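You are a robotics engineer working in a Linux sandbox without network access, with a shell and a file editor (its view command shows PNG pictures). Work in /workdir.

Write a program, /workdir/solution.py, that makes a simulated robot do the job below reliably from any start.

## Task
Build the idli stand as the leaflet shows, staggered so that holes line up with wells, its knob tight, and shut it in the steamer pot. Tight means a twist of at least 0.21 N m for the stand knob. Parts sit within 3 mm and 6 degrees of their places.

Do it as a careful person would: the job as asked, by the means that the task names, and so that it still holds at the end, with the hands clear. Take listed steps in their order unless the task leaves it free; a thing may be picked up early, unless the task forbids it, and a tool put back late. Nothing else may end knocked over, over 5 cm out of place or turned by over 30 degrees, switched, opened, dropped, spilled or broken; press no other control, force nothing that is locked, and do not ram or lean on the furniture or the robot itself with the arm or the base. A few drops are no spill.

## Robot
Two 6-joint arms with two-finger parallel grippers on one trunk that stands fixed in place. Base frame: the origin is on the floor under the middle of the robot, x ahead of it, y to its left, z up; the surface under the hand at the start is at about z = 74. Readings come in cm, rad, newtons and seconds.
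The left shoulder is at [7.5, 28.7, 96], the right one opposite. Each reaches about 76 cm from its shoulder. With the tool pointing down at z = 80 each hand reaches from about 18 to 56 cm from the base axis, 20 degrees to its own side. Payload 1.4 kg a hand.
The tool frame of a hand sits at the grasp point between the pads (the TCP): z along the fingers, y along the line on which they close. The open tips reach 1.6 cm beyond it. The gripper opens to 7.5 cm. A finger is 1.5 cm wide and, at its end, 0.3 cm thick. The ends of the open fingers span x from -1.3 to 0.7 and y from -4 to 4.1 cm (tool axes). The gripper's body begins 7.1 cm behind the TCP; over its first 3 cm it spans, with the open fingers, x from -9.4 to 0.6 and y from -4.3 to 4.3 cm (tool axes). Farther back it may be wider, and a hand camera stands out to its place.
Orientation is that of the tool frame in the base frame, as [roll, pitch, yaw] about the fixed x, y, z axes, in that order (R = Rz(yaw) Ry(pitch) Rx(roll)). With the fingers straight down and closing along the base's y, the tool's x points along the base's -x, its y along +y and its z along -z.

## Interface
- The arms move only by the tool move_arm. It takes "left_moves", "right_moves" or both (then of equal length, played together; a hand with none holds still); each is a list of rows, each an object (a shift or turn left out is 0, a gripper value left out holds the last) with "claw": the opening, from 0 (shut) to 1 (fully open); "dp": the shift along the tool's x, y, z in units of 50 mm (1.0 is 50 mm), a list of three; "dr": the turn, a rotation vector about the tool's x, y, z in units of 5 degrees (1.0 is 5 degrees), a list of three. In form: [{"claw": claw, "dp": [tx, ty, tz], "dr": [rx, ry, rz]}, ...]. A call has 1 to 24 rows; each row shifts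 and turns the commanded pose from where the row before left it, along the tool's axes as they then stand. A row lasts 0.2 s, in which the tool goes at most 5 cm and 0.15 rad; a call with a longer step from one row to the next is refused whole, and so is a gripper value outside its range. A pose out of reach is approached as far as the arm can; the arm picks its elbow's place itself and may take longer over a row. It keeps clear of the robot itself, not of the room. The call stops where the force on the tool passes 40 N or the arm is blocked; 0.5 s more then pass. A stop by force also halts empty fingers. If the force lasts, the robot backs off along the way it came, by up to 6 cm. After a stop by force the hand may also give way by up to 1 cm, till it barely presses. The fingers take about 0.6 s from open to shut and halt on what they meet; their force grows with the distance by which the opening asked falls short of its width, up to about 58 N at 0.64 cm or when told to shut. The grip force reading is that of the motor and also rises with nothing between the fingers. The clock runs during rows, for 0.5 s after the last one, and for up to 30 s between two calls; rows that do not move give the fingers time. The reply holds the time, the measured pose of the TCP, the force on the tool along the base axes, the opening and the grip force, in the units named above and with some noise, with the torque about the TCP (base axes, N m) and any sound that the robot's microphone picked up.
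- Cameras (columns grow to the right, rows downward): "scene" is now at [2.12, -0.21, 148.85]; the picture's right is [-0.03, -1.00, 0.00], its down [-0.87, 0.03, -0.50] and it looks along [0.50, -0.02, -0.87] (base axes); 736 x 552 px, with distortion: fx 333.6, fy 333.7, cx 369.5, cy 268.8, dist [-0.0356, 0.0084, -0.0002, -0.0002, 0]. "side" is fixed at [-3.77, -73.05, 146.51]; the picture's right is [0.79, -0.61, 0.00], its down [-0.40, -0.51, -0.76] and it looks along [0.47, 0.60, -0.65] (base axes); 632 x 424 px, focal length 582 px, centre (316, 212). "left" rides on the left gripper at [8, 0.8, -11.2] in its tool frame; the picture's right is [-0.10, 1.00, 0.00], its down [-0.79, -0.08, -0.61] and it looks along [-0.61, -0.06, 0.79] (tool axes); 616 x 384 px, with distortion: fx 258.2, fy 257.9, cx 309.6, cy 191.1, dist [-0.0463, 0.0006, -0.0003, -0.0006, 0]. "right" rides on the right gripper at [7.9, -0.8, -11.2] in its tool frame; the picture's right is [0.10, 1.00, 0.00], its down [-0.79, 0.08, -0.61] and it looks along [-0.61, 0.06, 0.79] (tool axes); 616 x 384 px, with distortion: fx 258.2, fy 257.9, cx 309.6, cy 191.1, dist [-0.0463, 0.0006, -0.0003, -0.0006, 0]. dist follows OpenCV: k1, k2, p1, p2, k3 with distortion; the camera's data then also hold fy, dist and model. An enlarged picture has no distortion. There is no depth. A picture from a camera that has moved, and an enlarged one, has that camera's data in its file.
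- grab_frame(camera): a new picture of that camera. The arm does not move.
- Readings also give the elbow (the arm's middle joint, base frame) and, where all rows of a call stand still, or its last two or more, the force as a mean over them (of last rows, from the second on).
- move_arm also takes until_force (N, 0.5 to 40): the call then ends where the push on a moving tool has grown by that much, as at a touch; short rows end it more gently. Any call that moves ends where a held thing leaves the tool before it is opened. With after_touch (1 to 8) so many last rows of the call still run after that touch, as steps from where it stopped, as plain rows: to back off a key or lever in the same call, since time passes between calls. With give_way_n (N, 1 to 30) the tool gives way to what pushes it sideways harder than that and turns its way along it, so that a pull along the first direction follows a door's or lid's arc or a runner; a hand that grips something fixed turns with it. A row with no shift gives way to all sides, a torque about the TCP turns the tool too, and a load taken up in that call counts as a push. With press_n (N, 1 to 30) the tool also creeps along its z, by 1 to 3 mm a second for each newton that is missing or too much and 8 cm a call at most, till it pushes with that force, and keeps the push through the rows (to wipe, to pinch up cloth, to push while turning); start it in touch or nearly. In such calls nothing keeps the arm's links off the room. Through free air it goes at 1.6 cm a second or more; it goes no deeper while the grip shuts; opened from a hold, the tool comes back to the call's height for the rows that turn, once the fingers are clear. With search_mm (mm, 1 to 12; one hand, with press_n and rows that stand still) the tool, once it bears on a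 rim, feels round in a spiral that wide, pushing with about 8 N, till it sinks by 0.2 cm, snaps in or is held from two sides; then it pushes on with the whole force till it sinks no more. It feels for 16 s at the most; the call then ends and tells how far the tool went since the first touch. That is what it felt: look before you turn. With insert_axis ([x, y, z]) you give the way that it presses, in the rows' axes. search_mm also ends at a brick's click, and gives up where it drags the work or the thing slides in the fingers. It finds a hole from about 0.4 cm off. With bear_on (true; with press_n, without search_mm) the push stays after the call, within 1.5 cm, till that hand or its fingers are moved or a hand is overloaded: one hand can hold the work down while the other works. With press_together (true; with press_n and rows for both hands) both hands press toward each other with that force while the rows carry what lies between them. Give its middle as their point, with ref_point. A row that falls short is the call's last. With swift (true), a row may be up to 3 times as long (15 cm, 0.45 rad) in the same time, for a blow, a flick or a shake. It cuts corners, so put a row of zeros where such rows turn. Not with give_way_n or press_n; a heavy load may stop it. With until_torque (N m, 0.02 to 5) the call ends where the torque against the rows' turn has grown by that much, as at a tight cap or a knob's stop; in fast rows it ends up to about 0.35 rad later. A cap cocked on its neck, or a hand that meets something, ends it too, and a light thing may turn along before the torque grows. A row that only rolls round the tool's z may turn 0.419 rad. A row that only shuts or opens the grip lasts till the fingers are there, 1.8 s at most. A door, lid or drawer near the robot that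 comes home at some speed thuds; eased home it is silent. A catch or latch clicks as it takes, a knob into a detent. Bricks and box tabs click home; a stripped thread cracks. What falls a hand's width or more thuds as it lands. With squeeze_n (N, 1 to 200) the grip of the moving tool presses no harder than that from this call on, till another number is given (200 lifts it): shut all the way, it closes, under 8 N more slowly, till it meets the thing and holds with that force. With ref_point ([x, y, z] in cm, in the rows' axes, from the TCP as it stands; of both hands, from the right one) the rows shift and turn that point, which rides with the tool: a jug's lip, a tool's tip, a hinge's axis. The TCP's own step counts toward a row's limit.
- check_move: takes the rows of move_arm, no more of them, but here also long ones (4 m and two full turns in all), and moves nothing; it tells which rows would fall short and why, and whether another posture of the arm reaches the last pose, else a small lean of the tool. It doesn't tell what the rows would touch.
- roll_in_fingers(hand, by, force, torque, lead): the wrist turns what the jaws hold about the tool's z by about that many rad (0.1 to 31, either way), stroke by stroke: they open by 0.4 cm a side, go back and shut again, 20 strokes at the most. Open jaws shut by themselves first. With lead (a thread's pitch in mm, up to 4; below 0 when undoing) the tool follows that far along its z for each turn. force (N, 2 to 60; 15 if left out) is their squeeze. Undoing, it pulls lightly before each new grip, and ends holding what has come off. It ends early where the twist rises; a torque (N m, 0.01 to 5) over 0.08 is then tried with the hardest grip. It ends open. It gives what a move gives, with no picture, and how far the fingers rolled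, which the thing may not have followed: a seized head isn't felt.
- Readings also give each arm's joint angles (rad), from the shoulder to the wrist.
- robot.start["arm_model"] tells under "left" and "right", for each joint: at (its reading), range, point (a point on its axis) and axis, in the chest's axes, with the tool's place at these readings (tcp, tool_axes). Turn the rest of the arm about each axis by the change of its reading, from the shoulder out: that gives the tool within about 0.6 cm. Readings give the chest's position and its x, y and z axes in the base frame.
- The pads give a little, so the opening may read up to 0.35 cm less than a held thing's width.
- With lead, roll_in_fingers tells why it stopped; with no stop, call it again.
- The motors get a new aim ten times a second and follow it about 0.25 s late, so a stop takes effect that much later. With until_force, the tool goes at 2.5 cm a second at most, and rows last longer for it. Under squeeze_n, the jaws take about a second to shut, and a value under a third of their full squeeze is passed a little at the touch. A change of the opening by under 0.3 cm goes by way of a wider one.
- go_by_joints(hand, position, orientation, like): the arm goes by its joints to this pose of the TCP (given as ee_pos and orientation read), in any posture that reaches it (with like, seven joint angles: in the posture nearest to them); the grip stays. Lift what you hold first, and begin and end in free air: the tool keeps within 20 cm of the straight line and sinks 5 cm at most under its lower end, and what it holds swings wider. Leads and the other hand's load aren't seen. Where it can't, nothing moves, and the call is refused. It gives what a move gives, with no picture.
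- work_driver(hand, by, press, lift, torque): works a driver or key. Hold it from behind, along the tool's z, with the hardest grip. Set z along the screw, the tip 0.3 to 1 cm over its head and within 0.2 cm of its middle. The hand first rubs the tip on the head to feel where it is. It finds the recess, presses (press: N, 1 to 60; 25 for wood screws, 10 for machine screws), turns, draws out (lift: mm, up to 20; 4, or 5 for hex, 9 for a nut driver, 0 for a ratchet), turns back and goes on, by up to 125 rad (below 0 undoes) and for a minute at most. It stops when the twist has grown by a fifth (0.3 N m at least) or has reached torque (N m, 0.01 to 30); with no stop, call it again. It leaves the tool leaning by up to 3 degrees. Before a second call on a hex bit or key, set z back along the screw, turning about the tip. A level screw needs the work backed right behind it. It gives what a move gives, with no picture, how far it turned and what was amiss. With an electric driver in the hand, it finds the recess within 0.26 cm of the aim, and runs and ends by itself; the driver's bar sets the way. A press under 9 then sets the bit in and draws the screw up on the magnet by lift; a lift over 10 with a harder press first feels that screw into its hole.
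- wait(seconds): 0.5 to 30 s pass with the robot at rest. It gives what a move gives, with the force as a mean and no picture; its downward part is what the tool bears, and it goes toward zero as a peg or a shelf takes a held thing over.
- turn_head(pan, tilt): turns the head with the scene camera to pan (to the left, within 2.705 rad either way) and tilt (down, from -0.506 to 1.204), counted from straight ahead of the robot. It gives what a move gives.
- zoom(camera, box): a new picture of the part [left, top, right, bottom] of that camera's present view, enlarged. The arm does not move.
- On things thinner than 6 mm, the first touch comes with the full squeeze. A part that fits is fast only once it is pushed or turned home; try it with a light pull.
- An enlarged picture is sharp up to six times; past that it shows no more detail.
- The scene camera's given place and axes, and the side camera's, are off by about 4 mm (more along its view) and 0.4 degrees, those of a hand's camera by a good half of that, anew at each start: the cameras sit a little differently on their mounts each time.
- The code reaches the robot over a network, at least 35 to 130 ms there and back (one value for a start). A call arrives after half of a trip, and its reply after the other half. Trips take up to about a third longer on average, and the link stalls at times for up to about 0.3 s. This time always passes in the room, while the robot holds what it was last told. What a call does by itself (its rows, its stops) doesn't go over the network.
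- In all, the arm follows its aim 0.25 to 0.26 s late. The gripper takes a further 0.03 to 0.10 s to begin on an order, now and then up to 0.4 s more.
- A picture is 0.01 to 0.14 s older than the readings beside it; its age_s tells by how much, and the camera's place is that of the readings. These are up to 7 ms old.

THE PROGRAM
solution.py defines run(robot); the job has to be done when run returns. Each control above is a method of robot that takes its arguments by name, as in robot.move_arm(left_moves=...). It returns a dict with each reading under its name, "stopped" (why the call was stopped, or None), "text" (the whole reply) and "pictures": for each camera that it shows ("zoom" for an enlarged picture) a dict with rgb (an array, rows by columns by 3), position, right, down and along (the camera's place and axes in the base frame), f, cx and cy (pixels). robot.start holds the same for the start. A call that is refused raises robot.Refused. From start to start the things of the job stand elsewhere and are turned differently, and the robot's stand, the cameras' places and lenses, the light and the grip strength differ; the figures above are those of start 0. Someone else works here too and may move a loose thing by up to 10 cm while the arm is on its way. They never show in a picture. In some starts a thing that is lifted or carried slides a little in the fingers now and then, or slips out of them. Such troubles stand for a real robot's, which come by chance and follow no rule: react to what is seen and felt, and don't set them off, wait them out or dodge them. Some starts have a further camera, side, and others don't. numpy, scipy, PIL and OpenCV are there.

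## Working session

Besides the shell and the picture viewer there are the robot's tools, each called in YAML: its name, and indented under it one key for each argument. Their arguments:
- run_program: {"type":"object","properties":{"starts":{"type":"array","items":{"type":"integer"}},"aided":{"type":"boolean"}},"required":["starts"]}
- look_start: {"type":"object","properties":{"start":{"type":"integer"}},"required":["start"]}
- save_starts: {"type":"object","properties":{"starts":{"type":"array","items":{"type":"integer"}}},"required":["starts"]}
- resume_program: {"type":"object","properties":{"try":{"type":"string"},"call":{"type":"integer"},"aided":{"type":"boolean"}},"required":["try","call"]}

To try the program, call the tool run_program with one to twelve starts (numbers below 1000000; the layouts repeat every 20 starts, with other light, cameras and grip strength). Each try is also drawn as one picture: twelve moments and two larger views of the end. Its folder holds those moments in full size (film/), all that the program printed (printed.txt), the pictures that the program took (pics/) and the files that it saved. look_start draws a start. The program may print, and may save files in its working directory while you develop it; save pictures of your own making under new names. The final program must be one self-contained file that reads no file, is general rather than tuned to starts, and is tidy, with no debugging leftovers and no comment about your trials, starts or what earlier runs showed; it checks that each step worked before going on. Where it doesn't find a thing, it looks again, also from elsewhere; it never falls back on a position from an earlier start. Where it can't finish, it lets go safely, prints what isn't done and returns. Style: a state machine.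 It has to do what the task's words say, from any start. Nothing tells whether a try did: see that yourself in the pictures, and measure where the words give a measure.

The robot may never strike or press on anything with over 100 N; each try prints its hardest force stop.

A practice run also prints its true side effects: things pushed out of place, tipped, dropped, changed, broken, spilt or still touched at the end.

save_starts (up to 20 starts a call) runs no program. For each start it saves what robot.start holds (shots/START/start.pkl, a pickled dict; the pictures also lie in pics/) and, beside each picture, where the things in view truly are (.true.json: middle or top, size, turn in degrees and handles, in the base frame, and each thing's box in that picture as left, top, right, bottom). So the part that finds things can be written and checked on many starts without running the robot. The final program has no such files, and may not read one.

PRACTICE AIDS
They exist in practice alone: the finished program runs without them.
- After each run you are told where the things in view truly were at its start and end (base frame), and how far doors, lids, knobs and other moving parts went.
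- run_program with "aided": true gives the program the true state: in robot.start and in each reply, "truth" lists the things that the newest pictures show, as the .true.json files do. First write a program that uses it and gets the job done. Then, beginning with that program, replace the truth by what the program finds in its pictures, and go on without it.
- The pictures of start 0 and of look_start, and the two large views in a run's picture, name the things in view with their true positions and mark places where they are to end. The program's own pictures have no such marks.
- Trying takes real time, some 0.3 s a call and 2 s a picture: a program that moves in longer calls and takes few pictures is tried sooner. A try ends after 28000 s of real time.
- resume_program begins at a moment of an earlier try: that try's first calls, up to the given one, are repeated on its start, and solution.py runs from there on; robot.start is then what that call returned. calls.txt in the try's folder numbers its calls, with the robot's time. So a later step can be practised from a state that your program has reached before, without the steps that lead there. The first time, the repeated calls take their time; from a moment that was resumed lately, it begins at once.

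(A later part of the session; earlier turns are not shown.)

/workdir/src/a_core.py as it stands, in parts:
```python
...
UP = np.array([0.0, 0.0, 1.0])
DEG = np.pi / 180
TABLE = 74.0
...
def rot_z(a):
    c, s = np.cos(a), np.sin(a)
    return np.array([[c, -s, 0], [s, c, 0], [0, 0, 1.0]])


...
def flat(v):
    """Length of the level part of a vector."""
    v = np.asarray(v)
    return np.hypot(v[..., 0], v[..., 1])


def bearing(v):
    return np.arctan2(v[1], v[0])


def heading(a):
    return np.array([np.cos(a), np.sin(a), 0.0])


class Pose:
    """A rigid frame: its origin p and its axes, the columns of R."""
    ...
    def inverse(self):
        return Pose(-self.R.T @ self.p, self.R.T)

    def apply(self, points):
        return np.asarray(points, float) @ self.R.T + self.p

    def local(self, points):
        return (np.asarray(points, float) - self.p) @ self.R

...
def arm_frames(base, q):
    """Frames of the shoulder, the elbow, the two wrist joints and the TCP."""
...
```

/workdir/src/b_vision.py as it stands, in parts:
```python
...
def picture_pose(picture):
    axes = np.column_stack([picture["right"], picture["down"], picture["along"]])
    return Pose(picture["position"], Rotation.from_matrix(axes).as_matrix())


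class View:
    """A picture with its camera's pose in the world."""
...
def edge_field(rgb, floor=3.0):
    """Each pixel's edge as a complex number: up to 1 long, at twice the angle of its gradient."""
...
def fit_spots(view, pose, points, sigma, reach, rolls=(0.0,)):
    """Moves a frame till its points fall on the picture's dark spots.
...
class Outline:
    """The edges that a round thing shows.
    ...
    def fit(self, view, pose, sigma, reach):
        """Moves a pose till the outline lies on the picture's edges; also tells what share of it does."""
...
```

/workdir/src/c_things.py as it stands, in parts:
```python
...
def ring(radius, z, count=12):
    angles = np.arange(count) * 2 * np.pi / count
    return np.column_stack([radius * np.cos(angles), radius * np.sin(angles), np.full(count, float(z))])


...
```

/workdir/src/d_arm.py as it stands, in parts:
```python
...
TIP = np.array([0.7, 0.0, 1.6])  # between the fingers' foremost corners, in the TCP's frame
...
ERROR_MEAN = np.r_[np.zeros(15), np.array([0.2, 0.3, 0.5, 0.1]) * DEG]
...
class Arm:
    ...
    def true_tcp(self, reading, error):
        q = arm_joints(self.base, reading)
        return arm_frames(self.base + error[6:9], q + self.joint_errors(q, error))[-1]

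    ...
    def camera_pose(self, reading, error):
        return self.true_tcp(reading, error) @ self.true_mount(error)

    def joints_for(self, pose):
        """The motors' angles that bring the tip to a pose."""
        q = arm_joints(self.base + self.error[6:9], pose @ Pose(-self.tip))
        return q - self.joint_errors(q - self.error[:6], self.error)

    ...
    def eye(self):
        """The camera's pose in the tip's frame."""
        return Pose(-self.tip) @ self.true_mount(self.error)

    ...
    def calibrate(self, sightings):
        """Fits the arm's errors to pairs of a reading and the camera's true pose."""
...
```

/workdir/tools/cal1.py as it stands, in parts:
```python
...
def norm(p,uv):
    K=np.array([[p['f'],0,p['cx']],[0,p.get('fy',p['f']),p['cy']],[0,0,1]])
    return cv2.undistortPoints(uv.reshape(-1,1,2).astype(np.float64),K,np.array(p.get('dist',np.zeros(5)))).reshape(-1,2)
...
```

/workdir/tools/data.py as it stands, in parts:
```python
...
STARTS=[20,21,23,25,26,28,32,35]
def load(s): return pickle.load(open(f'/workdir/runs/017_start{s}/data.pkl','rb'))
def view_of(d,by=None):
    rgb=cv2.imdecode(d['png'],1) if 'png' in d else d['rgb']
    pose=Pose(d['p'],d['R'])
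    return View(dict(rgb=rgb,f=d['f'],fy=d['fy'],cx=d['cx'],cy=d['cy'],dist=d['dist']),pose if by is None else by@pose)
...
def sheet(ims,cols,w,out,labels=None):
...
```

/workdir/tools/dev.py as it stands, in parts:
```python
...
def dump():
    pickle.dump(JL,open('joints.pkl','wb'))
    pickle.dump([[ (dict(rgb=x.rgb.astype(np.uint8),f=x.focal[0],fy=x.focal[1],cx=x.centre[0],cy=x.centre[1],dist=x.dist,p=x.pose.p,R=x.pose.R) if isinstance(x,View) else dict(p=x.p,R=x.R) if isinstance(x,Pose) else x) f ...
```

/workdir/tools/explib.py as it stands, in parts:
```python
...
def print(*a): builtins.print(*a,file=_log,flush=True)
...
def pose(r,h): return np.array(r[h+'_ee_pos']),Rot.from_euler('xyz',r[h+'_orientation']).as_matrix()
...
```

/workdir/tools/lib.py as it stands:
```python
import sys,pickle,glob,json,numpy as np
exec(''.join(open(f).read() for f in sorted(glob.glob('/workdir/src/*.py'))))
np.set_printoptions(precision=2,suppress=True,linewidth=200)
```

```bash
cd /workdir; cat >> tools/data.py <<'EOF'
def best_level(s): return Pose(*pickle.load(open('/workdir/v/levels.pkl','rb'))[s])
HOLES=np.array([r*heading((a+k)*DEG) for k in (0,120,240) for r,a in [(4.0,0),(5.2,-8),(5.2,8),(6.4,-14),(6.4,0),(6.4,14)]])
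EOF
cat > v/t3.py <<'EOF'
exec(open('/workdir/tools/data.py').read())
import time
O=dict(pot=Outline(0.1,[(8.895,15.44,0.174,0,180),(8.895,15.44,-0.174,0,180)]),
 lid=Outline(0.1,[(8.99,0.885,0.123,0,130),(8.99,0.885,-0.123,0,110),(1.22,7.22,0.35,80,180)]),
 stand=Outline(0.08,[(5.41,0.33,0,0,180),(0.82,1.66,0,0,130)],[(0.29,2,16)]))
for s in STARTS:
    D=load(s); by=best_level(s); out=[]; PL=[]
    for d in D:
        if d['tag']=='plate':
            t=[t for t in d['truth'] if t['centre']==d['at']][0]; v=view_of(d,by); p,u=fit_spots(v,Pose([*d['at'][:2],75.5],rot_z((t['yaw']+30)*DEG)),HOLES,np.array([1,1,1,.05,.05,.05]),50)
            out.append('%d:%.2f(%.2f,%.2f)'%(u.sum(),p.p[2]-75.5,*(p.R[:2,2]/DEG))); PL.append(p)
        if d['tag'] in O:
            p,sh=O[d['tag']].fit(view_of(d,by),Pose(d['at']),np.array([1,1,1,.05,.05,1e-3]),1.5); out.append('%s %.2f(%.1f,%.1f)'%(d['tag'],p.p[2]-74,*(p.R[:2,2]/DEG)))
    print(s,*out)
    marks=np.vstack([p.apply(HOLES) for p in PL]); o=[]; t0=time.time()
    for d in D:
        if d['tag']=='cal':
            v=view_of(d); v.pose=Pose(*d['raw']); pivot=Pose(v.pose.p)
            w,u=fit_spots(v,pivot,pivot.local(marks),np.array([2,2,2,.1,.1,.1]),0.22*v.focal[0],np.arange(-10,11,2.5)*DEG); o.append('%d>%d'%(d['n'],u.sum()))
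    print('   ',*o,'%.1fs'%(time.time()-t0))
EOF
python3 v/t3.py
```

```text
20 18:-0.01(0.14,0.06) 18:0.04(0.08,0.04) 18:-0.03(0.11,0.08) 18:-0.05(0.11,0.06) stand 0.09(0.3,0.0) pot 0.07(0.2,-0.1) lid 0.04(0.2,-0.2)
    58>58 44>44 47>47 63>63 50>50 40>40 54>54 16>70 12>42 17>66 54>54 57>57 69>69 61>61 1.2s
21 18:0.01(0.07,0.06) 18:0.03(0.08,0.10) 18:-0.06(0.13,0.05) 18:0.06(0.17,0.07) stand 0.08(0.2,-0.0) pot 0.07(0.2,-0.1) lid 0.00(0.1,-0.2)
    38>38 60>60 34>34 55>55 39>39 51>51 34>34 61>61 47>47 62>62 57>57 57>57 57>57 59>59 1.0s
23 18:-0.04(0.11,0.06) 18:-0.00(0.11,0.07) 18:-0.13(0.18,0.06) 18:-0.06(0.17,0.09) stand 0.19(0.3,0.1) pot 0.05(0.1,-0.0) lid 0.63(2.5,-3.7)
    66>66 60>60 56>56 64>64 67>67 63>63 52>52 66>66 69>70 57>57 61>61 70>70 57>57 62>62 1.4s
25 18:-0.01(0.10,0.12) 18:-0.01(0.11,0.04) 18:-0.03(0.21,0.07) 18:-0.01(0.13,0.07) stand 0.05(0.3,0.1) pot 0.08(0.1,-0.1) lid 0.07(0.1,-0.3)
    6>63 7>43 6>58 57>57 43>43 40>40 54>54 12>50 7>58 13>51 10>52 58>58 58>58 56>56 1.2s
26 18:-0.05(0.02,0.06) 18:0.06(0.24,0.08) 18:-0.01(0.20,0.07) 18:0.04(0.16,0.05) stand 0.09(0.2,-0.0) pot 0.07(0.1,-0.1) lid 0.05(0.1,-0.2)
    58>58 48>48 68>68 58>58 50>49 64>64 60>60 45>45 51>51 49>49 52>52 47>47 58>58 50>50 1.3s
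28 18:-0.02(0.12,0.01) 18:0.05(0.31,0.01) 18:-0.06(0.09,0.10) 18:0.03(0.19,0.03) stand 0.09(0.1,0.0) pot 0.16(0.2,-0.2) lid 0.05(0.1,-0.3)
    7>37 9>63 8>37 8>41 14>41 8>53 5>50 52>55 57>57 37>37 59>59 55>55 58>58 39>39 1.4s
32 18:-0.02(0.07,0.22) 18:0.02(0.17,0.03) 18:-0.04(0.15,0.08) 18:0.01(0.22,0.07) stand 0.10(0.3,0.1) pot 0.09(0.2,-0.0) lid 1.03(1.8,-2.7)
    9>62 10>50 52>54 66>65 39>39 42>42 45>45 12>35 33>33 44>40 49>51 46>46 52>52 49>49 1.2s
35 17:-0.02(0.09,-0.05) 18:0.03(-0.01,0.03) 18:-0.02(0.20,0.02) 18:-0.00(0.05,0.01) stand -0.02(0.1,0.0) pot 0.10(0.2,-0.1) lid 0.04(0.1,-0.3)
    38>38 38>38 36>36 57>59 61>63 53>53 62>62 61>61 41>40 59>59 66>66 57>57 51>51 39>39 1.0s
```

```bash
cd /workdir; cat > v/t4.py <<'EOF'
exec(open('/workdir/tools/data.py').read())
OUT=[]
for s in STARTS:
    D=load(s); by=best_level(s); PL=[]
    for d in D:
        if d['tag']=='plate':
            t=[t for t in d['truth'] if t['centre']==d['at']][0]; v=view_of(d,by); p,u=fit_spots(v,Pose([*d['at'][:2],75.5],rot_z((t['yaw']+30)*DEG)),HOLES,np.array([1,1,1e-3,1e-4,1e-4,.05]),50); PL.append(p)
    marks=np.vstack([p.apply(HOLES) for p in PL]); S=[]
    for d in D:
        if d['tag']=='cal':
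            v=view_of(d); v.pose=Pose(*d['raw']); pivot=Pose(v.pose.p)
            w,u=fit_spots(v,pivot,pivot.local(marks),np.array([2,2,2,.1,.1,.1]),0.22*v.focal[0],np.arange(-10,11,2.5)*DEG); S.append((Pose(*d['reading']),pivot@w.inverse()@v.pose))
        if d['tag']=='arm':
            a=object.__new__(Arm); a.base=d['base']; a.mount=Pose(*d['mount']); a.tip=TIP.copy(); a.error=ERROR_MEAN.copy(); a.aim=S[0][0]; a.side=d['side']
            m=a.calibrate(S); new=a.error.copy(); old=d['error']; print(s,a.side,m,new/np.r_[[DEG]*6,[1]*6,[DEG]*7]); SS=S; S=[]
        if d['tag'] in ('hover','near'):
            a.error=old; tip=Pose(*d['tip']); q=a.joints_for(tip)
            for _ in range(3):
                rd=arm_frames(a.base,q)[-1]; q=q+a.joints_for(tip)-a.joints_for(a.true_tcp(rd,old)@Pose(TIP))
            c=a.camera_pose(rd,new); tp=a.true_tcp(rd,new)@Pose(TIP); e=dict(d); e.update(p=c.p,R=c.R,tip=(tp.p,tp.R),s=s,side=a.side,reading=(rd.p,rd.R),sight=[((x.p,x.R),(y.p,y.R)) for x,y in SS],base=a.base,mount=(a.mount.p,a.mount.R),error=new); OUT.append(e)
pickle.dump(OUT,open('v/hand.pkl','wb'))
EOF
python3 v/t4.py
cat > v/t5.py <<'EOF'
exec(open('/workdir/tools/data.py').read())
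H=pickle.load(open('v/hand.pkl','rb'))
O=dict(knob=Outline(0.06,[(1.3,2.95,0.16,90,180),(1.44,1.8,0,0,80),(0.85,0,0,0,80)],[(1.46,1.9,2.9),(0.85,0.1,1.0)]),
 spacer=Outline(0.04,[(0.8,2,0,0,180),(0.4,2,0,0,180),(0.8,0,0,0,80)],[(0.8,0.1,1.9)]),stand=Outline(0.035,[(0.18,16.3,0,0,180)],[(0.3,13,16)]))
for k in ('plate','spacer','knob','stand'):
  for d in H:
    if d['kind']!=k: continue
    v=view_of(d); p0=Pose(d['at']); az=bearing(d['tip'][1][:,1])-np.pi/2
    if k=='plate': p0=Pose([*d['at'][:2],75.5],rot_z(d['yaw']+30*DEG)); p,u=fit_spots(v,p0,HOLES,np.array([1,1,1,.02,.02,.05]),60); sh=u.sum()
    else: p,sh=O[k].fit(v,p0,np.array([1,1,1,1e-3,1e-3,1e-3])*(0.3 if k=='stand' else 1),1.0)
    e=p.p-p0.p; ray=p.p+(16 if k=='stand' else 1)*UP-v.pose.p; ray/=np.linalg.norm(ray); lat=heading(az+np.pi/2); up=np.cross(ray,lat)
    print(d['s'],d['side'][0],d['tag'][0],k,np.round(d['at'][:2]),'tilt %2.0f'%(d['tilt']/DEG),'rad,lat,z',rot_z(-az)@e,'ray,up',np.array([e@ray,e@up]),round(sh,2),end='\n' if d['tag']=='near' else '  |  ')
EOF
python3 v/t5.py | sed 's/rad,lat,z//g; s/ray,up//g'
```

```text
20 left [2.55 1.35 0.78 0.9  0.4  1.97 0.97] [-0.08 -0.36  0.13  1.24 -0.17  0.71  0.6   0.1  -0.26 -0.12 -0.52  0.05 -0.28 -0.1   0.09  0.06  0.17  0.26  0.18]
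20 right [2.9  2.42 1.11 3.91 1.56 3.28 3.38] [ 0.03  0.05 -0.14 -0.81  1.74 -2.65 -0.58  0.45  0.16  0.24  0.18 -0.21 -0.08 -0.06 -0.05  0.26  0.18  0.33 -0.03]
21 left [2.87 1.28 1.47 1.14 0.66 2.68 1.8 ] [-0.16 -0.14  0.01 -0.32 -0.86 -0.56 -0.26 -0.06 -0.05  0.03  0.24 -0.03 -0.13 -0.49 -0.05  0.21  0.14  0.36  0.31]
21 right [2.15 2.44 0.58 0.76 1.8  2.12 4.44] [ 0.02 -0.14 -0.42 -2.7   0.33  0.82 -1.3  -0.07 -0.06  0.29 -0.13 -0.48  0.09 -0.05  0.03  0.29  0.19  0.35 -0.14]
23 left [2.4  1.38 0.76 1.38 1.08 1.04 0.88] [ 0.12 -0.49  0.45  0.9   0.68 -0.54  0.74  0.09 -0.26  0.02  0.21  0.1  -0.   -0.24 -0.05  0.3   0.23  0.46 -0.03]
23 right [2.2  1.34 0.56 0.65 1.96 1.6  2.77] [ 0.16 -0.14 -0.08  2.54  1.18 -0.48  1.05  0.16 -0.11  0.09  0.02 -0.05 -0.02 -0.08 -0.01  0.2   0.21  0.37 -0.1 ]
25 left [3.92 1.52 0.45 0.52 0.56 1.18 1.07] [-0.2  -0.48  0.08 -3.73 -0.1  -3.44 -1.5   0.26 -0.17  0.1   0.11 -0.15 -0.27 -0.41 -0.04  0.13  0.07  0.25  0.16]
25 right [1.57 1.14 1.43 0.8  0.5  2.38 1.3 ] [ 0.37 -0.36 -0.14 -1.06  1.79 -2.77 -0.37  0.42  0.09  0.34  0.08 -0.28  0.09 -0.14 -0.04  0.28  0.25  0.27 -0.07]
26 left [1.48 1.09 1.07 0.65 0.76 1.2  0.89] [-0.45 -0.15  0.52  3.28 -1.28 -4.03  1.44  0.19 -0.23  0.07  0.02 -0.12 -0.43 -0.48 -0.02  0.02  0.2   0.23  0.13]
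26 right [1.61 1.54 0.94 1.4  2.72 1.91 2.16] [-0.27  0.1  -0.7   0.31 -1.89  0.16 -0.07 -0.53 -0.29  0.39  0.16 -0.2   0.29 -0.29 -0.04  0.21  0.1   0.56 -0.19]
28 left [1.79 1.25 2.12 0.81 0.77 1.75 1.19] [-0.05  0.14  0.06 -0.    0.79  5.35  0.07 -0.02  0.18  0.02 -0.04 -0.06 -0.1  -0.48  0.03  0.16  0.15  0.38  0.28]
28 right [1.8  0.36 1.11 1.38 0.98 2.91 1.31] [ 1.2  -0.31 -0.48  2.46  4.39 -2.91  0.84  0.55 -0.28 -0.16  0.05  0.16  0.11 -0.26 -0.03  0.27  0.22  0.38  0.06]
32 left [2.43 1.6  2.03 0.89 1.1  2.84 2.1 ] [-0.08 -0.64  0.35  4.97  1.12  0.89  2.18  0.34 -0.68  0.22 -0.09 -0.55  0.38 -0.21  0.03  0.16  0.38  0.14 -0.01]
32 right [2.5  2.02 1.08 1.75 0.5  3.5  2.69] [ 0.38  0.52 -0.1   0.96  0.67  1.98  0.61 -0.53  0.39  0.27  0.18 -0.26  0.31 -0.16 -0.03  0.07  0.29  0.48  0.15]
35 left [1.77 1.24 1.49 0.49 0.63 1.4  1.31] [-0.25 -0.08 -0.    0.63  0.17  0.6   0.38  0.14 -0.11  0.09  0.28  0.07 -0.   -0.28 -0.05  0.12  0.28  0.5   0.04]
35 right [3.09 1.52 1.27 1.43 0.87 1.73 2.21] [ 0.19 -0.29 -0.34  2.24  1.61 -0.42  0.87  0.18 -0.3  -0.08 -0.05  0.24  0.23  0.    0.01  0.34  0.36  0.49 -0.13]
20 l h plate [55. 18.] tilt 16  [0.07 0.   0.08]  [-0.02  0.1 ] 18  |  20 l n plate [55. 18.] tilt 16  [ 0.08 -0.07  0.09]  [0.   0.13] 17
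21 l h plate [51. 23.] tilt 40  [-0.12  0.07 -0.3 ]  [ 0.1 -0.3] 11  |  21 l n plate [51. 23.] tilt 40  [-0.14 -0.13 -0.25]  [-0.04 -0.28] 12
23 l h plate [47. 40.] tilt 47  [-0.17  0.1  -0.16]  [-0.05 -0.23] 12  |  23 l n plate [47. 40.] tilt 47  [-0.17  0.1  -0.04]  [-0.17 -0.08] 12
25 l h plate [54. 19.] tilt 40  [ 0.05 -0.31 -0.12]  [ 0.13 -0.06] 13  |  25 l n plate [54. 19.] tilt 40  [ 0.06 -0.19 -0.14]  [ 0.11 -0.11] 14
26 l h plate [53.  6.] tilt 40  [-0.01 -0.01  0.05]  [-0.03  0.03] 12  |  26 l n plate [53.  6.] tilt 40  [-0.06 -0.09  0.05]  [-0.07  0.03] 16
32 l h plate [56. 27.] tilt 40  [-0.1  -0.13 -0.1 ]  [-0.01 -0.14] 12  |  32 l n plate [56. 27.] tilt 40  [-0.09 -0.09 -0.05]  [-0.06 -0.08] 17
35 l h plate [25.  6.] tilt 16  [ 0.23 -0.33  0.07]  [0.09 0.22] 15  |  35 l n plate [25.  6.] tilt 16  [ 0.21 -0.35  0.06]  [0.15 0.18] 11
20 r h spacer [30.  2.] tilt 16  [ 0.23  0.14 -0.44]  [ 0.5  -0.04] 0.81  |  20 r n spacer [30.  2.] tilt 16  [ 0.08  0.22 -0.11]  [ 0.15 -0.03] 0.89
20 r h spacer [34. -3.] tilt 25  [ 0.05  0.08 -0.41]  [ 0.35 -0.22] 0.8  |  20 r n spacer [34. -3.] tilt 25  [-0.04  0.16 -0.24]  [ 0.12 -0.21] 0.89
21 r h spacer [ 29. -15.] tilt 33  [ 0.13  0.01 -0.38]  [ 0.36 -0.18] 0.81  |  21 r n spacer [ 29. -15.] tilt 33  [ 0.07  0.08 -0.26]  [ 0.19 -0.2 ] 0.87
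21 r h spacer [ 29. -15.] tilt 16  [ 0.16  0.13 -0.4 ]  [ 0.43 -0.09] 0.77  |  21 r n spacer [ 29. -15.] tilt 16  [ 0.11  0.09 -0.22]  [ 0.23 -0.08] 0.89
23 r h spacer [ 38. -11.] tilt 40  [-0.06 -0.09 -0.18]  [ 0.07 -0.17] 0.91  |  23 r n spacer [ 38. -11.] tilt 40  [-0.01 -0.   -0.18]  [ 0.06 -0.17] 0.93
23 r h spacer [ 36. -22.] tilt 16  [ 0.14 -0.22 -0.42]  [ 0.42 -0.12] 0.76  |  23 r n spacer [ 36. -22.] tilt 16  [ 0.03 -0.1  -0.22]  [ 0.17 -0.14] 0.92
26 r h spacer [ 61. -19.] tilt 25  [-0.03  0.08 -0.44]  [ 0.32 -0.3 ] 0.85  |  26 r n spacer [ 61. -19.] tilt 25  [ 0.02  0.18 -0.46]  [ 0.3  -0.35] 0.78
26 r h spacer [ 61. -19.] tilt 33  [-0.01  0.13 -0.36]  [ 0.25 -0.26] 0.87  |  26 r n spacer [ 61. -19.] tilt 33  [ 0.11  0.17 -0.46]  [ 0.32 -0.36] 0.8
28 r h spacer [ 25. -31.] tilt 25  [-0.07 -0.03 -0.44]  [ 0.3  -0.32] 0.77  |  28 r n spacer [ 25. -31.] tilt 25  [-0.17 -0.12 -0.23]  [-0.01 -0.29] 0.86
28 r h spacer [20. -8.] tilt 47  [ 0.17 -0.07 -0.2 ]  [ 0.25 -0.06] 0.77  |  28 r n spacer [20. -8.] tilt 47  [ 0.15 -0.11 -0.19]  [ 0.19 -0.13] 0.85
32 r h spacer [54.  2.] tilt 33  [-0.07 -0.1  -0.3 ]  [ 0.15 -0.26] 0.87  |  32 r n spacer [54.  2.] tilt 33  [-0.11 -0.01 -0.3 ]  [ 0.04 -0.31] 0.83
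32 r h spacer [26. -6.] tilt 16  [ 0.08  0.23 -0.3 ]  [ 0.3 -0.1] 0.79  |  32 r n spacer [26. -6.] tilt 16  [-0.08  0.32 -0.03]  [-0.02 -0.07] 0.91
35 r h spacer [ 49. -19.] tilt 16  [-0.01 -0.05 -0.52]  [ 0.44 -0.28] 0.89  |  35 r n spacer [ 49. -19.] tilt 16  [ 0.01 -0.02 -0.48]  [ 0.35 -0.33] 0.92
35 r h spacer [20. -9.] tilt 47  [ 0.09  0.09 -0.13]  [ 0.15 -0.05] 0.79  |  35 r n spacer [20. -9.] tilt 47  [ 0.12  0.07 -0.09]  [ 0.15 -0.03] 0.93
20 r h knob [ 35. -17.] tilt 47  [-0.56 -0.12  0.03]  [-0.46 -0.32] 0.54  |  20 r n knob [ 35. -17.] tilt 47  [-0.35 -0.04 -0.12]  [-0.3  -0.22] 0.64
23 r h knob [37.  4.] tilt 16  [-0.27  0.15  0.33]  [-0.41 -0.05] 0.64  |  23 r n knob [37.  4.] tilt 16  [-0.26  0.22  0.13]  [-0.26 -0.1 ] 0.59
26 r h knob [ 33. -13.] tilt 40  [-0.16 -0.07 -0.02]  [-0.11 -0.12] 0.63  |  26 r n knob [ 33. -13.] tilt 40  [-0.14 -0.03 -0.2 ]  [-0.04 -0.24] 0.61
28 r h knob [28. -2.] tilt 40  [-0.19  0.12  0.13]  [-0.22 -0.03] 0.66  |  28 r n knob [28. -2.] tilt 40  [-0.13  0.11 -0.06]  [-0.09 -0.11] 0.63
32 r h knob [26.  2.] tilt 40  [-0.23  0.31  0.25]  [-0.32  0.03] 0.55  |  32 r n knob [26.  2.] tilt 40  [-0.24  0.38  0.24]  [-0.29  0.12] 0.55
35 r h knob [ 23. -16.] tilt  6  [-0.03  0.06  0.27]  [-0.25  0.09] 0.58  |  35 r n knob [ 23. -16.] tilt  6  [0.05 0.08 0.08]  [-0.04  0.09] 0.59
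20 l h stand [50. -4.] tilt 47  [ 0.32  0.13 -0.05]  [0.28 0.17] 0.32  |  20 l n stand [50. -4.] tilt 47  [0.26 0.06 0.05]  [0.22 0.15] 0.82
20 r h stand [50. -4.] tilt 47  [ 0.19 -0.14 -0.68]  [ 0.59 -0.39] 0.26  |  20 r n stand [50. -4.] tilt 47  [ 0.04 -0.13 -0.13]  [ 0.09 -0.1 ] 0.65
21 l h stand [ 45. -14.] tilt 47  [ 0.33 -0.2  -0.09]  [0.32 0.15] 0.27  |  21 l n stand [ 45. -14.] tilt 47  [ 0.5  -0.21 -0.12]  [0.52 0.07] 0.94
21 r h stand [ 45. -14.] tilt 47  [ 0.41 -0.1  -0.56]  [ 0.67 -0.16] 0.33  |  21 r n stand [ 45. -14.] tilt 47  [ 0.29 -0.07 -0.36]  [ 0.4  -0.22] 0.79
23 l h stand [47.  4.] tilt 47  [ 0.3 -0.2 -0.4]  [ 0.5  -0.11] 0.3  |  23 l n stand [47.  4.] tilt 47  [ 0.03 -0.15 -0.23]  [ 0.13 -0.2 ] 0.73
23 r h stand [47.  4.] tilt 47  [ 0.22  0.02 -0.41]  [ 0.43 -0.17] 0.41  |  23 r n stand [47.  4.] tilt 47  [ 0.07 -0.01 -0.24]  [ 0.16 -0.2 ] 0.76
25 l h stand [57.  2.] tilt 47  [ 0.58 -0.27 -0.33]  [0.67 0.12] 0.39  |  25 l n stand [57.  2.] tilt 47  [ 0.43 -0.27 -0.17]  [0.48 0.01] 0.86
26 l h stand [ 52. -13.] tilt 47  [ 0.72 -0.11  0.02]  [0.54 0.48] 0.29  |  26 l n stand [ 52. -13.] tilt 47  [ 0.65 -0.15  0.22]  [0.55 0.42] 0.7
26 r h stand [ 52. -13.] tilt 40  [0. 0. 0.]  [0. 0.] 0.0  |  28 r h stand [39. -7.] tilt 47  [ 0.38  0.1  -0.58]  [ 0.67 -0.19] 0.27  |  28 r n stand [39. -7.] tilt 47  [ 0.29  0.1  -0.4 ]  [ 0.43 -0.25] 0.79
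32 l h stand [36.  9.] tilt 47  [ 0.13 -0.19 -0.43]  [ 0.4  -0.24] 0.33  |  32 l n stand [36.  9.] tilt 47  [ 0.07 -0.16 -0.33]  [ 0.21 -0.27] 0.79
32 r h stand [36.  9.] tilt 47  [-0.03 -0.02  0.02]  [-0.04 -0.  ] 0.45  |  32 r n stand [36.  9.] tilt 47  [ 0.13  0.08 -0.15]  [ 0.18 -0.08] 0.76
35 l h stand [ 40. -12.] tilt 47  [ 0.33 -0.36 -0.19]  [0.4  0.07] 0.47  |  35 l n stand [ 40. -12.] tilt 47  [ 0.19 -0.35 -0.06]  [0.23 0.01] 0.79
35 r h stand [ 40. -12.] tilt 47  [0. 0. 0.]  [0. 0.] 0.0  |  
```

```bash
cd /workdir
cat >> src/b_vision.py <<'EOF'
class Chart:
    """The table from straight above, put together from enlarged pictures taken from one place."""

    CORNER, CELL, SHAPE = np.array([10.0, -80.0]), 0.1, (900, 1400)

    def __init__(self, views):
        self.views, self.eye, self.fields = views, views[0].pose.p, {}
        self.rgb = np.zeros(self.SHAPE + (3,), np.float32)
        to_table = np.array([[0, self.CELL, self.CORNER[0]], [self.CELL, 0, self.CORNER[1]], [0, 0, TABLE]])
        for view in views:
            lens = np.array([[view.focal[0], 0, view.centre[0]], [0, view.focal[1], view.centre[1]], [0, 0, 1]])
            warp = lens @ view.pose.R.T @ (to_table - np.outer(self.eye, [0, 0, 1]))
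            cv2.warpPerspective(view.rgb, warp, self.SHAPE[::-1], self.rgb,
                                cv2.INTER_LINEAR | cv2.WARP_INVERSE_MAP, cv2.BORDER_TRANSPARENT)

    def swell(self, height):
        """How much larger than life the chart shows what is at a height over the table."""
        return (self.eye[2] - TABLE) / (self.eye[2] - TABLE - height)

    def field(self, shrink):
        if shrink not in self.fields:
            small = cv2.resize(self.rgb, None, fx=1 / shrink, fy=1 / shrink, interpolation=cv2.INTER_AREA)
            self.fields[shrink] = edge_field(small, 3.0 * np.sqrt(shrink))
        return self.fields[shrink]

    def rings(self, radii, height, shrink):
        """For each cell, how clearly level rings at a height show about it, from 0 to 1."""
        radii = np.array(radii) * self.swell(height) / (self.CELL * shrink)
        half = int(radii.max()) + 3
        rows, cols = np.mgrid[-half:half + 1, -half:half + 1]
        weight = sum(np.exp(-(np.hypot(rows, cols) - radius) ** 2 / 0.8) for radius in radii)
        kernel = weight / weight.sum() * np.exp(2j * np.arctan2(rows, cols))
        field = self.field(shrink)
        return sum(cv2.filter2D(part(field), -1, part(kernel), borderType=cv2.BORDER_CONSTANT)
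                   for part in (np.real, np.imag))

    def peaks(self, score, height, least, apart):
        """Where the feet of the things stand that score best, with their scores."""
        shrink = self.SHAPE[0] / len(score)
        size = int(apart / (self.CELL * shrink)) | 1
        cells = np.argwhere((score > least) & (score == cv2.dilate(score, np.ones((size, size)))))
        places = self.CORNER + ((cells + 0.5) * shrink - 0.5) * self.CELL
        places = self.eye[:2] + (places - self.eye[:2]) / self.swell(height)
        return sorted(((score[tuple(cell)], np.r_[place, TABLE]) for cell, place in zip(cells, places)),
                      key=lambda peak: -peak[0])

    def around(self, point, radius):
        """The mean colour on a level ring about a point."""
        points = ring(radius, 0, 24) + point
        places = self.eye[:2] + (points[:, :2] - self.eye[:2]) * self.swell(point[2] - TABLE)
        cells = np.clip(np.round((places - self.CORNER) / self.CELL).astype(int), 0, np.array(self.SHAPE) - 1)
        return self.rgb[cells[:, 0], cells[:, 1]]


EOF
cat > v/t6.py <<'EOF'
exec(open('/workdir/tools/data.py').read())
import time
NM={'steamer pot':'pot','steamer lid':'lid','idli stand':'stand','idli plate':'plate','spacer sleeve':'spacer','stand knob':'knob'}
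R=dict(plate=([7.55],1.5,2),pot=([8.72,9.07],15.44,2),lid=([9.05],0.9,2),stand=([5.41],0.33,2),spacer=([0.77,0.39],1.9,1),knob=([1.45],2.9,2))
def und(v):
    K=np.array([[v.focal[0],0,v.centre[0]],[0,v.focal[1],v.centre[1]],[0,0,1]]); v.rgb=cv2.undistort(v.rgb,K,v.dist); v.dist=v.dist*0; return v
for s in STARTS:
    D=load(s); t0=time.time(); C=Chart([und(view_of(D[0]))]+[view_of(d) for d in D if d['tag']=='tile']); T=D[0]['truth']; print(s)
    for k,(r,h,sh) in R.items():
        P=[t['centre'] for t in T if NM.get(t['name'])==k]; pk=C.peaks(C.rings(r,h,sh),h,0.1,2)[:len(P)+(9 if k in('spacer','knob') else 3)]
        def nm(p):
            t=min(T,key=lambda t:flat(p-t['centre'])); return NM.get(t['name'],'?')[:2] if flat(p-t['centre'])<(1.5 if NM.get(t['name'])==k else 9) and NM.get(t['name'])!=k else '(%.0f,%.0f)'%tuple(p[:2])
        print('  ',k,' '.join(('*%.2f'%sc if min(flat(p-q) for q in P)<1.5 else '%.2f%s'%(sc,nm(p))) for sc,p in pk))
    print('   %.2fs'%(time.time()-t0))
    if s==23: cv2.imwrite('v/t.png',np.vstack([C.rgb[::-1,::-1,::-1],np.dstack([255*np.abs(C.field(1))[::-1,::-1]]*3)[250:]]))
EOF
python3 v/t6.py
```

```text
20
   plate *0.97 *0.97 *0.95 *0.94 0.53li 0.45(85,-37) 0.44po
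   pot *0.79 0.33sp 0.31(32,27) 0.30pl
   lid *0.79 0.52pl 0.52pl 0.51pl
   stand *0.91 0.49kn 0.45li 0.44kn
   spacer *0.98 *0.98 *0.96 *0.87 0.73(78,-0) 0.65pl 0.65pl 0.64li 0.64(95,-29) *0.63 0.63(93,-27) 0.62pl 0.62(73,-17)
   knob *0.83 0.68li *0.60 0.57(22,-36) 0.57(81,24) 0.54st 0.53sp 0.51(87,-24) 0.50(91,25) 0.49(22,52)
   1.15s
21
   plate *0.97 *0.97 *0.97 *0.96 0.53li 0.39(77,32) 0.37(37,38)
   pot *0.83 0.32kn 0.31(64,28) 0.30(24,17)
   lid *0.78 0.73(89,37) 0.51pl 0.49pl
   stand *0.91 0.58li 0.44(67,-30) 0.42li
   spacer *0.97 *0.95 *0.94 *0.86 0.67pl 0.67(25,-40) 0.64pl 0.62(21,-14) 0.61kn 0.61(66,-27) 0.61(81,-35) 0.60(86,-33) 0.59(87,-41)
   knob 0.65li *0.59 0.59st 0.56(68,2) 0.54sp 0.49li 0.49sp 0.49(78,-57) 0.48(13,56) 0.47(74,-13)
   0.97s
23
   plate *0.98 *0.96 *0.95 *0.93 0.53li 0.51li 0.47li
   pot *0.77 0.31(39,30) 0.30(36,31) 0.29pl
   lid *0.65 0.60(46,-34) 0.55pl 0.52pl
   stand *0.92 0.49li 0.44pl 0.44li
   spacer *0.97 *0.97 *0.96 0.76(88,8) 0.73(82,-9) 0.67pl 0.66pl 0.66pl 0.61pl *0.59 0.58(36,-10) 0.58li 0.56(93,37)
   knob 0.73li *0.73 0.63st 0.62(90,29) 0.55(90,38) 0.53pl 0.51(93,-42) 0.50(13,-56) 0.49li 0.47(32,-37)
   0.77s
25
   plate *0.97 *0.97 *0.96 *0.93 0.52li 0.42st 0.42li
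   pot *0.82 0.32(30,27) 0.31pl 0.31pl
   lid *0.72 0.53pl 0.53pl 0.50pl
   stand *0.91 0.46li 0.44(73,-18) 0.42li
   spacer *0.98 *0.97 *0.93 0.80(77,1) *0.80 *0.70 0.70pl 0.67(72,-16) 0.67li 0.67pl 0.64(94,-28) 0.63(88,-23) *0.61
   knob *0.82 0.66li 0.58(48,-8) 0.57(81,25) 0.56st 0.56(73,13) 0.56(85,-47) 0.53(88,-14) 0.51(22,-36) 0.49(12,56)
   0.66s
26
   plate *0.98 *0.97 *0.97 *0.95 0.54li 0.40? 0.39?
   pot *0.78 0.31sp 0.31? 0.31pl
   lid *0.78 0.51pl 0.51pl 0.49pl
   stand *0.91 0.55li 0.40pl 0.40pl
   spacer *0.98 *0.97 *0.96 *0.95 0.75(78,-10) 0.69pl *0.69 0.66pl 0.65(87,-34) 0.64(72,-26) 0.62(93,-32) 0.62li *0.61
   knob *0.74 0.70li 0.59(31,-12) 0.56st 0.56sp 0.54sp 0.49(84,-57) 0.49(86,-34) 0.48(80,14) 0.47(91,14)
   0.66s
28
   plate *0.97 *0.97 *0.96 *0.96 0.52li 0.38li 0.38po
   pot *0.84 0.34(60,33) 0.30(70,36) 0.29pl
   lid *0.78 0.68(84,45) 0.52pl 0.50pl
   stand *0.90 0.55li 0.51(71,38) 0.50(81,43)
   spacer *0.97 *0.96 *0.96 *0.95 0.74(75,-39) 0.70(62,-20) 0.66(81,-32) 0.64pl 0.63kn 0.61(67,-3) 0.61li 0.57pl 0.53pl
   knob *0.72 0.66li 0.63st 0.58(26,-1) 0.57sp 0.53sp 0.51(63,10) 0.50(73,-62) 0.50(69,-5) 0.49(71,-24)
   0.65s
32
   plate *0.98 *0.97 *0.93 *0.93 0.56li 0.46(84,-26) 0.41po
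   pot *0.83 0.31sp 0.31(56,-34) 0.30(32,35)
   lid *0.65 *0.64 0.54pl 0.52pl
   stand *0.88 0.49li 0.45pl 0.44li
   spacer *0.97 *0.96 *0.96 0.75(76,12) 0.68(71,-5) 0.68(92,-15) 0.67pl 0.64(90,-13) 0.64pl 0.60(84,-37) 0.60pl 0.60li 0.59pl
   knob 0.73li *0.71 0.60st 0.55(80,35) 0.54(72,24) 0.51(80,43) 0.50(90,36) 0.50(86,-2) 0.49(86,-0) 0.49st
   0.70s
35
   plate *0.96 *0.96 *0.84 *0.82 0.51li 0.44(82,35) 0.41(53,-49)
   pot *0.81 0.31(20,-43) 0.31(68,30) 0.29(59,28)
   lid *0.79 0.78(82,37) 0.49pl 0.45pl
   stand *0.92 0.57li 0.45(61,-30) 0.45li
   spacer *0.98 *0.96 *0.95 *0.94 0.71(73,-44) 0.67pl 0.66pl 0.64(96,-44) 0.63(80,-41) 0.62(96,-15) 0.60(90,-19) 0.59(61,-27) 0.59(79,0)
   knob *0.72 0.65li 0.62st 0.55(20,-15) 0.51(62,2) 0.51(72,-67) 0.50(75,-27) 0.50(70,-17) 0.50(90,-42) 0.50(78,14)
   1.14s[ WARN:0@3.327] global loadsave.cpp:1063 imwrite_ Unsupported depth image for selected encoder is fallbacked to CV_8U.
```

View /workdir/v/t.png

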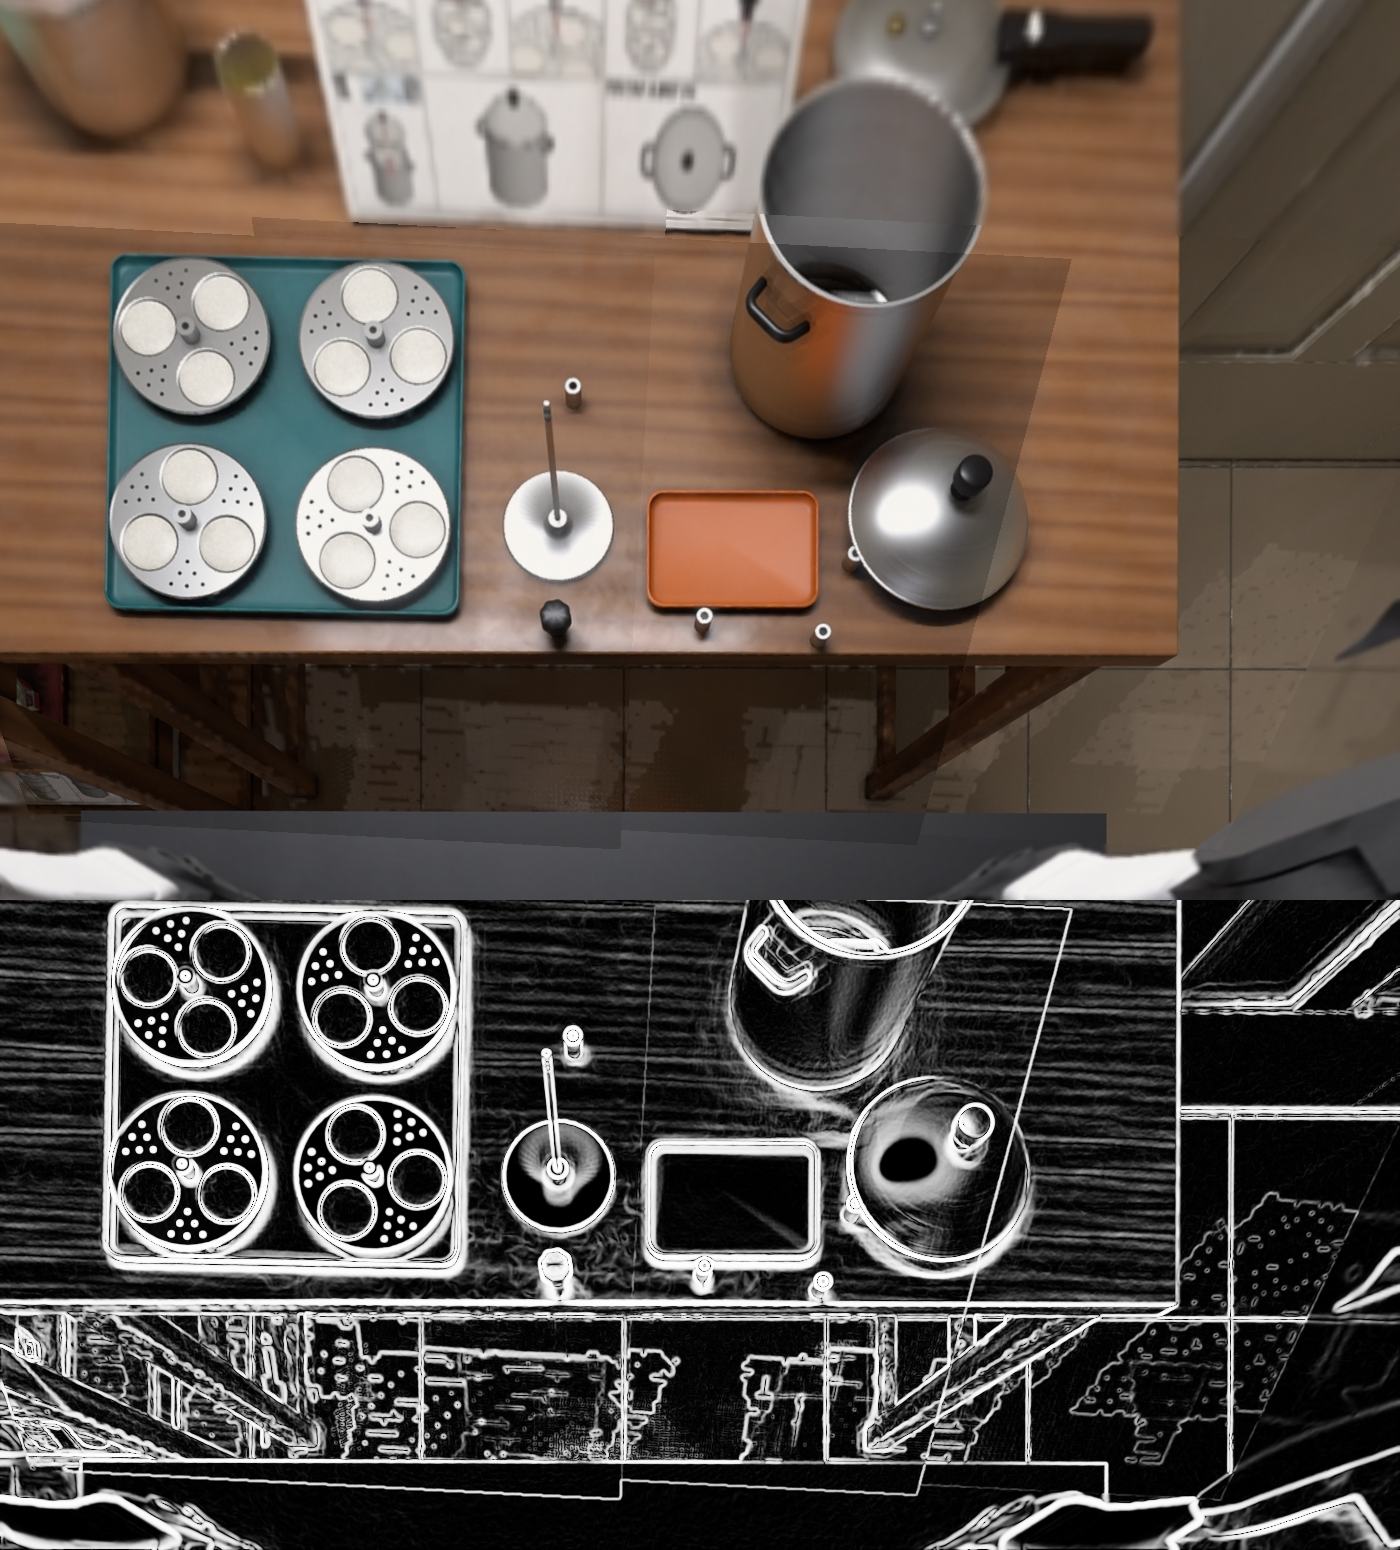

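```bash
cd /workdir; cat > v/t7.py <<'EOF'
exec(open('/workdir/tools/data.py').read())
def und(v):
    K=np.array([[v.focal[0],0,v.centre[0]],[0,v.focal[1],v.centre[1]],[0,0,1]]); v.rgb=cv2.undistort(v.rgb,K,v.dist); v.dist=v.dist*0; return v
ims=[]
for s in range(20):
    p=pickle.load(open(f'shots/{s}/start.pkl','rb'))['pictures']['scene']; C=Chart([und(View(p,picture_pose(p)))]); im=C.rgb.copy()
    T=json.load(open(glob.glob(f'shots/{s}/**/*scene.true.json',recursive=True)[0])); T=T if isinstance(T,list) else T['things']
    for t in T:
        if t['name'] in('spacer sleeve','stand knob','idli stand','steamer lid','steamer pot'): cv2.circle(im,(int((t['centre'][1]+80)*10),int((t['centre'][0]-10)*10)),int(t['size'][1]*5)+4,(0,255,0) if 'knob' not in t['name'] else (255,0,255),5)
    for y in (-30,30): cv2.circle(im,((y+80)*10,-45),500,(255,255,0),2)
    ims.append(im[:720,60:1360][::-1,::-1])
sheet(ims,4,490,'v/t.png',list(range(20)))
EOF
python3 v/t7.py
```

```text
(no output)
```

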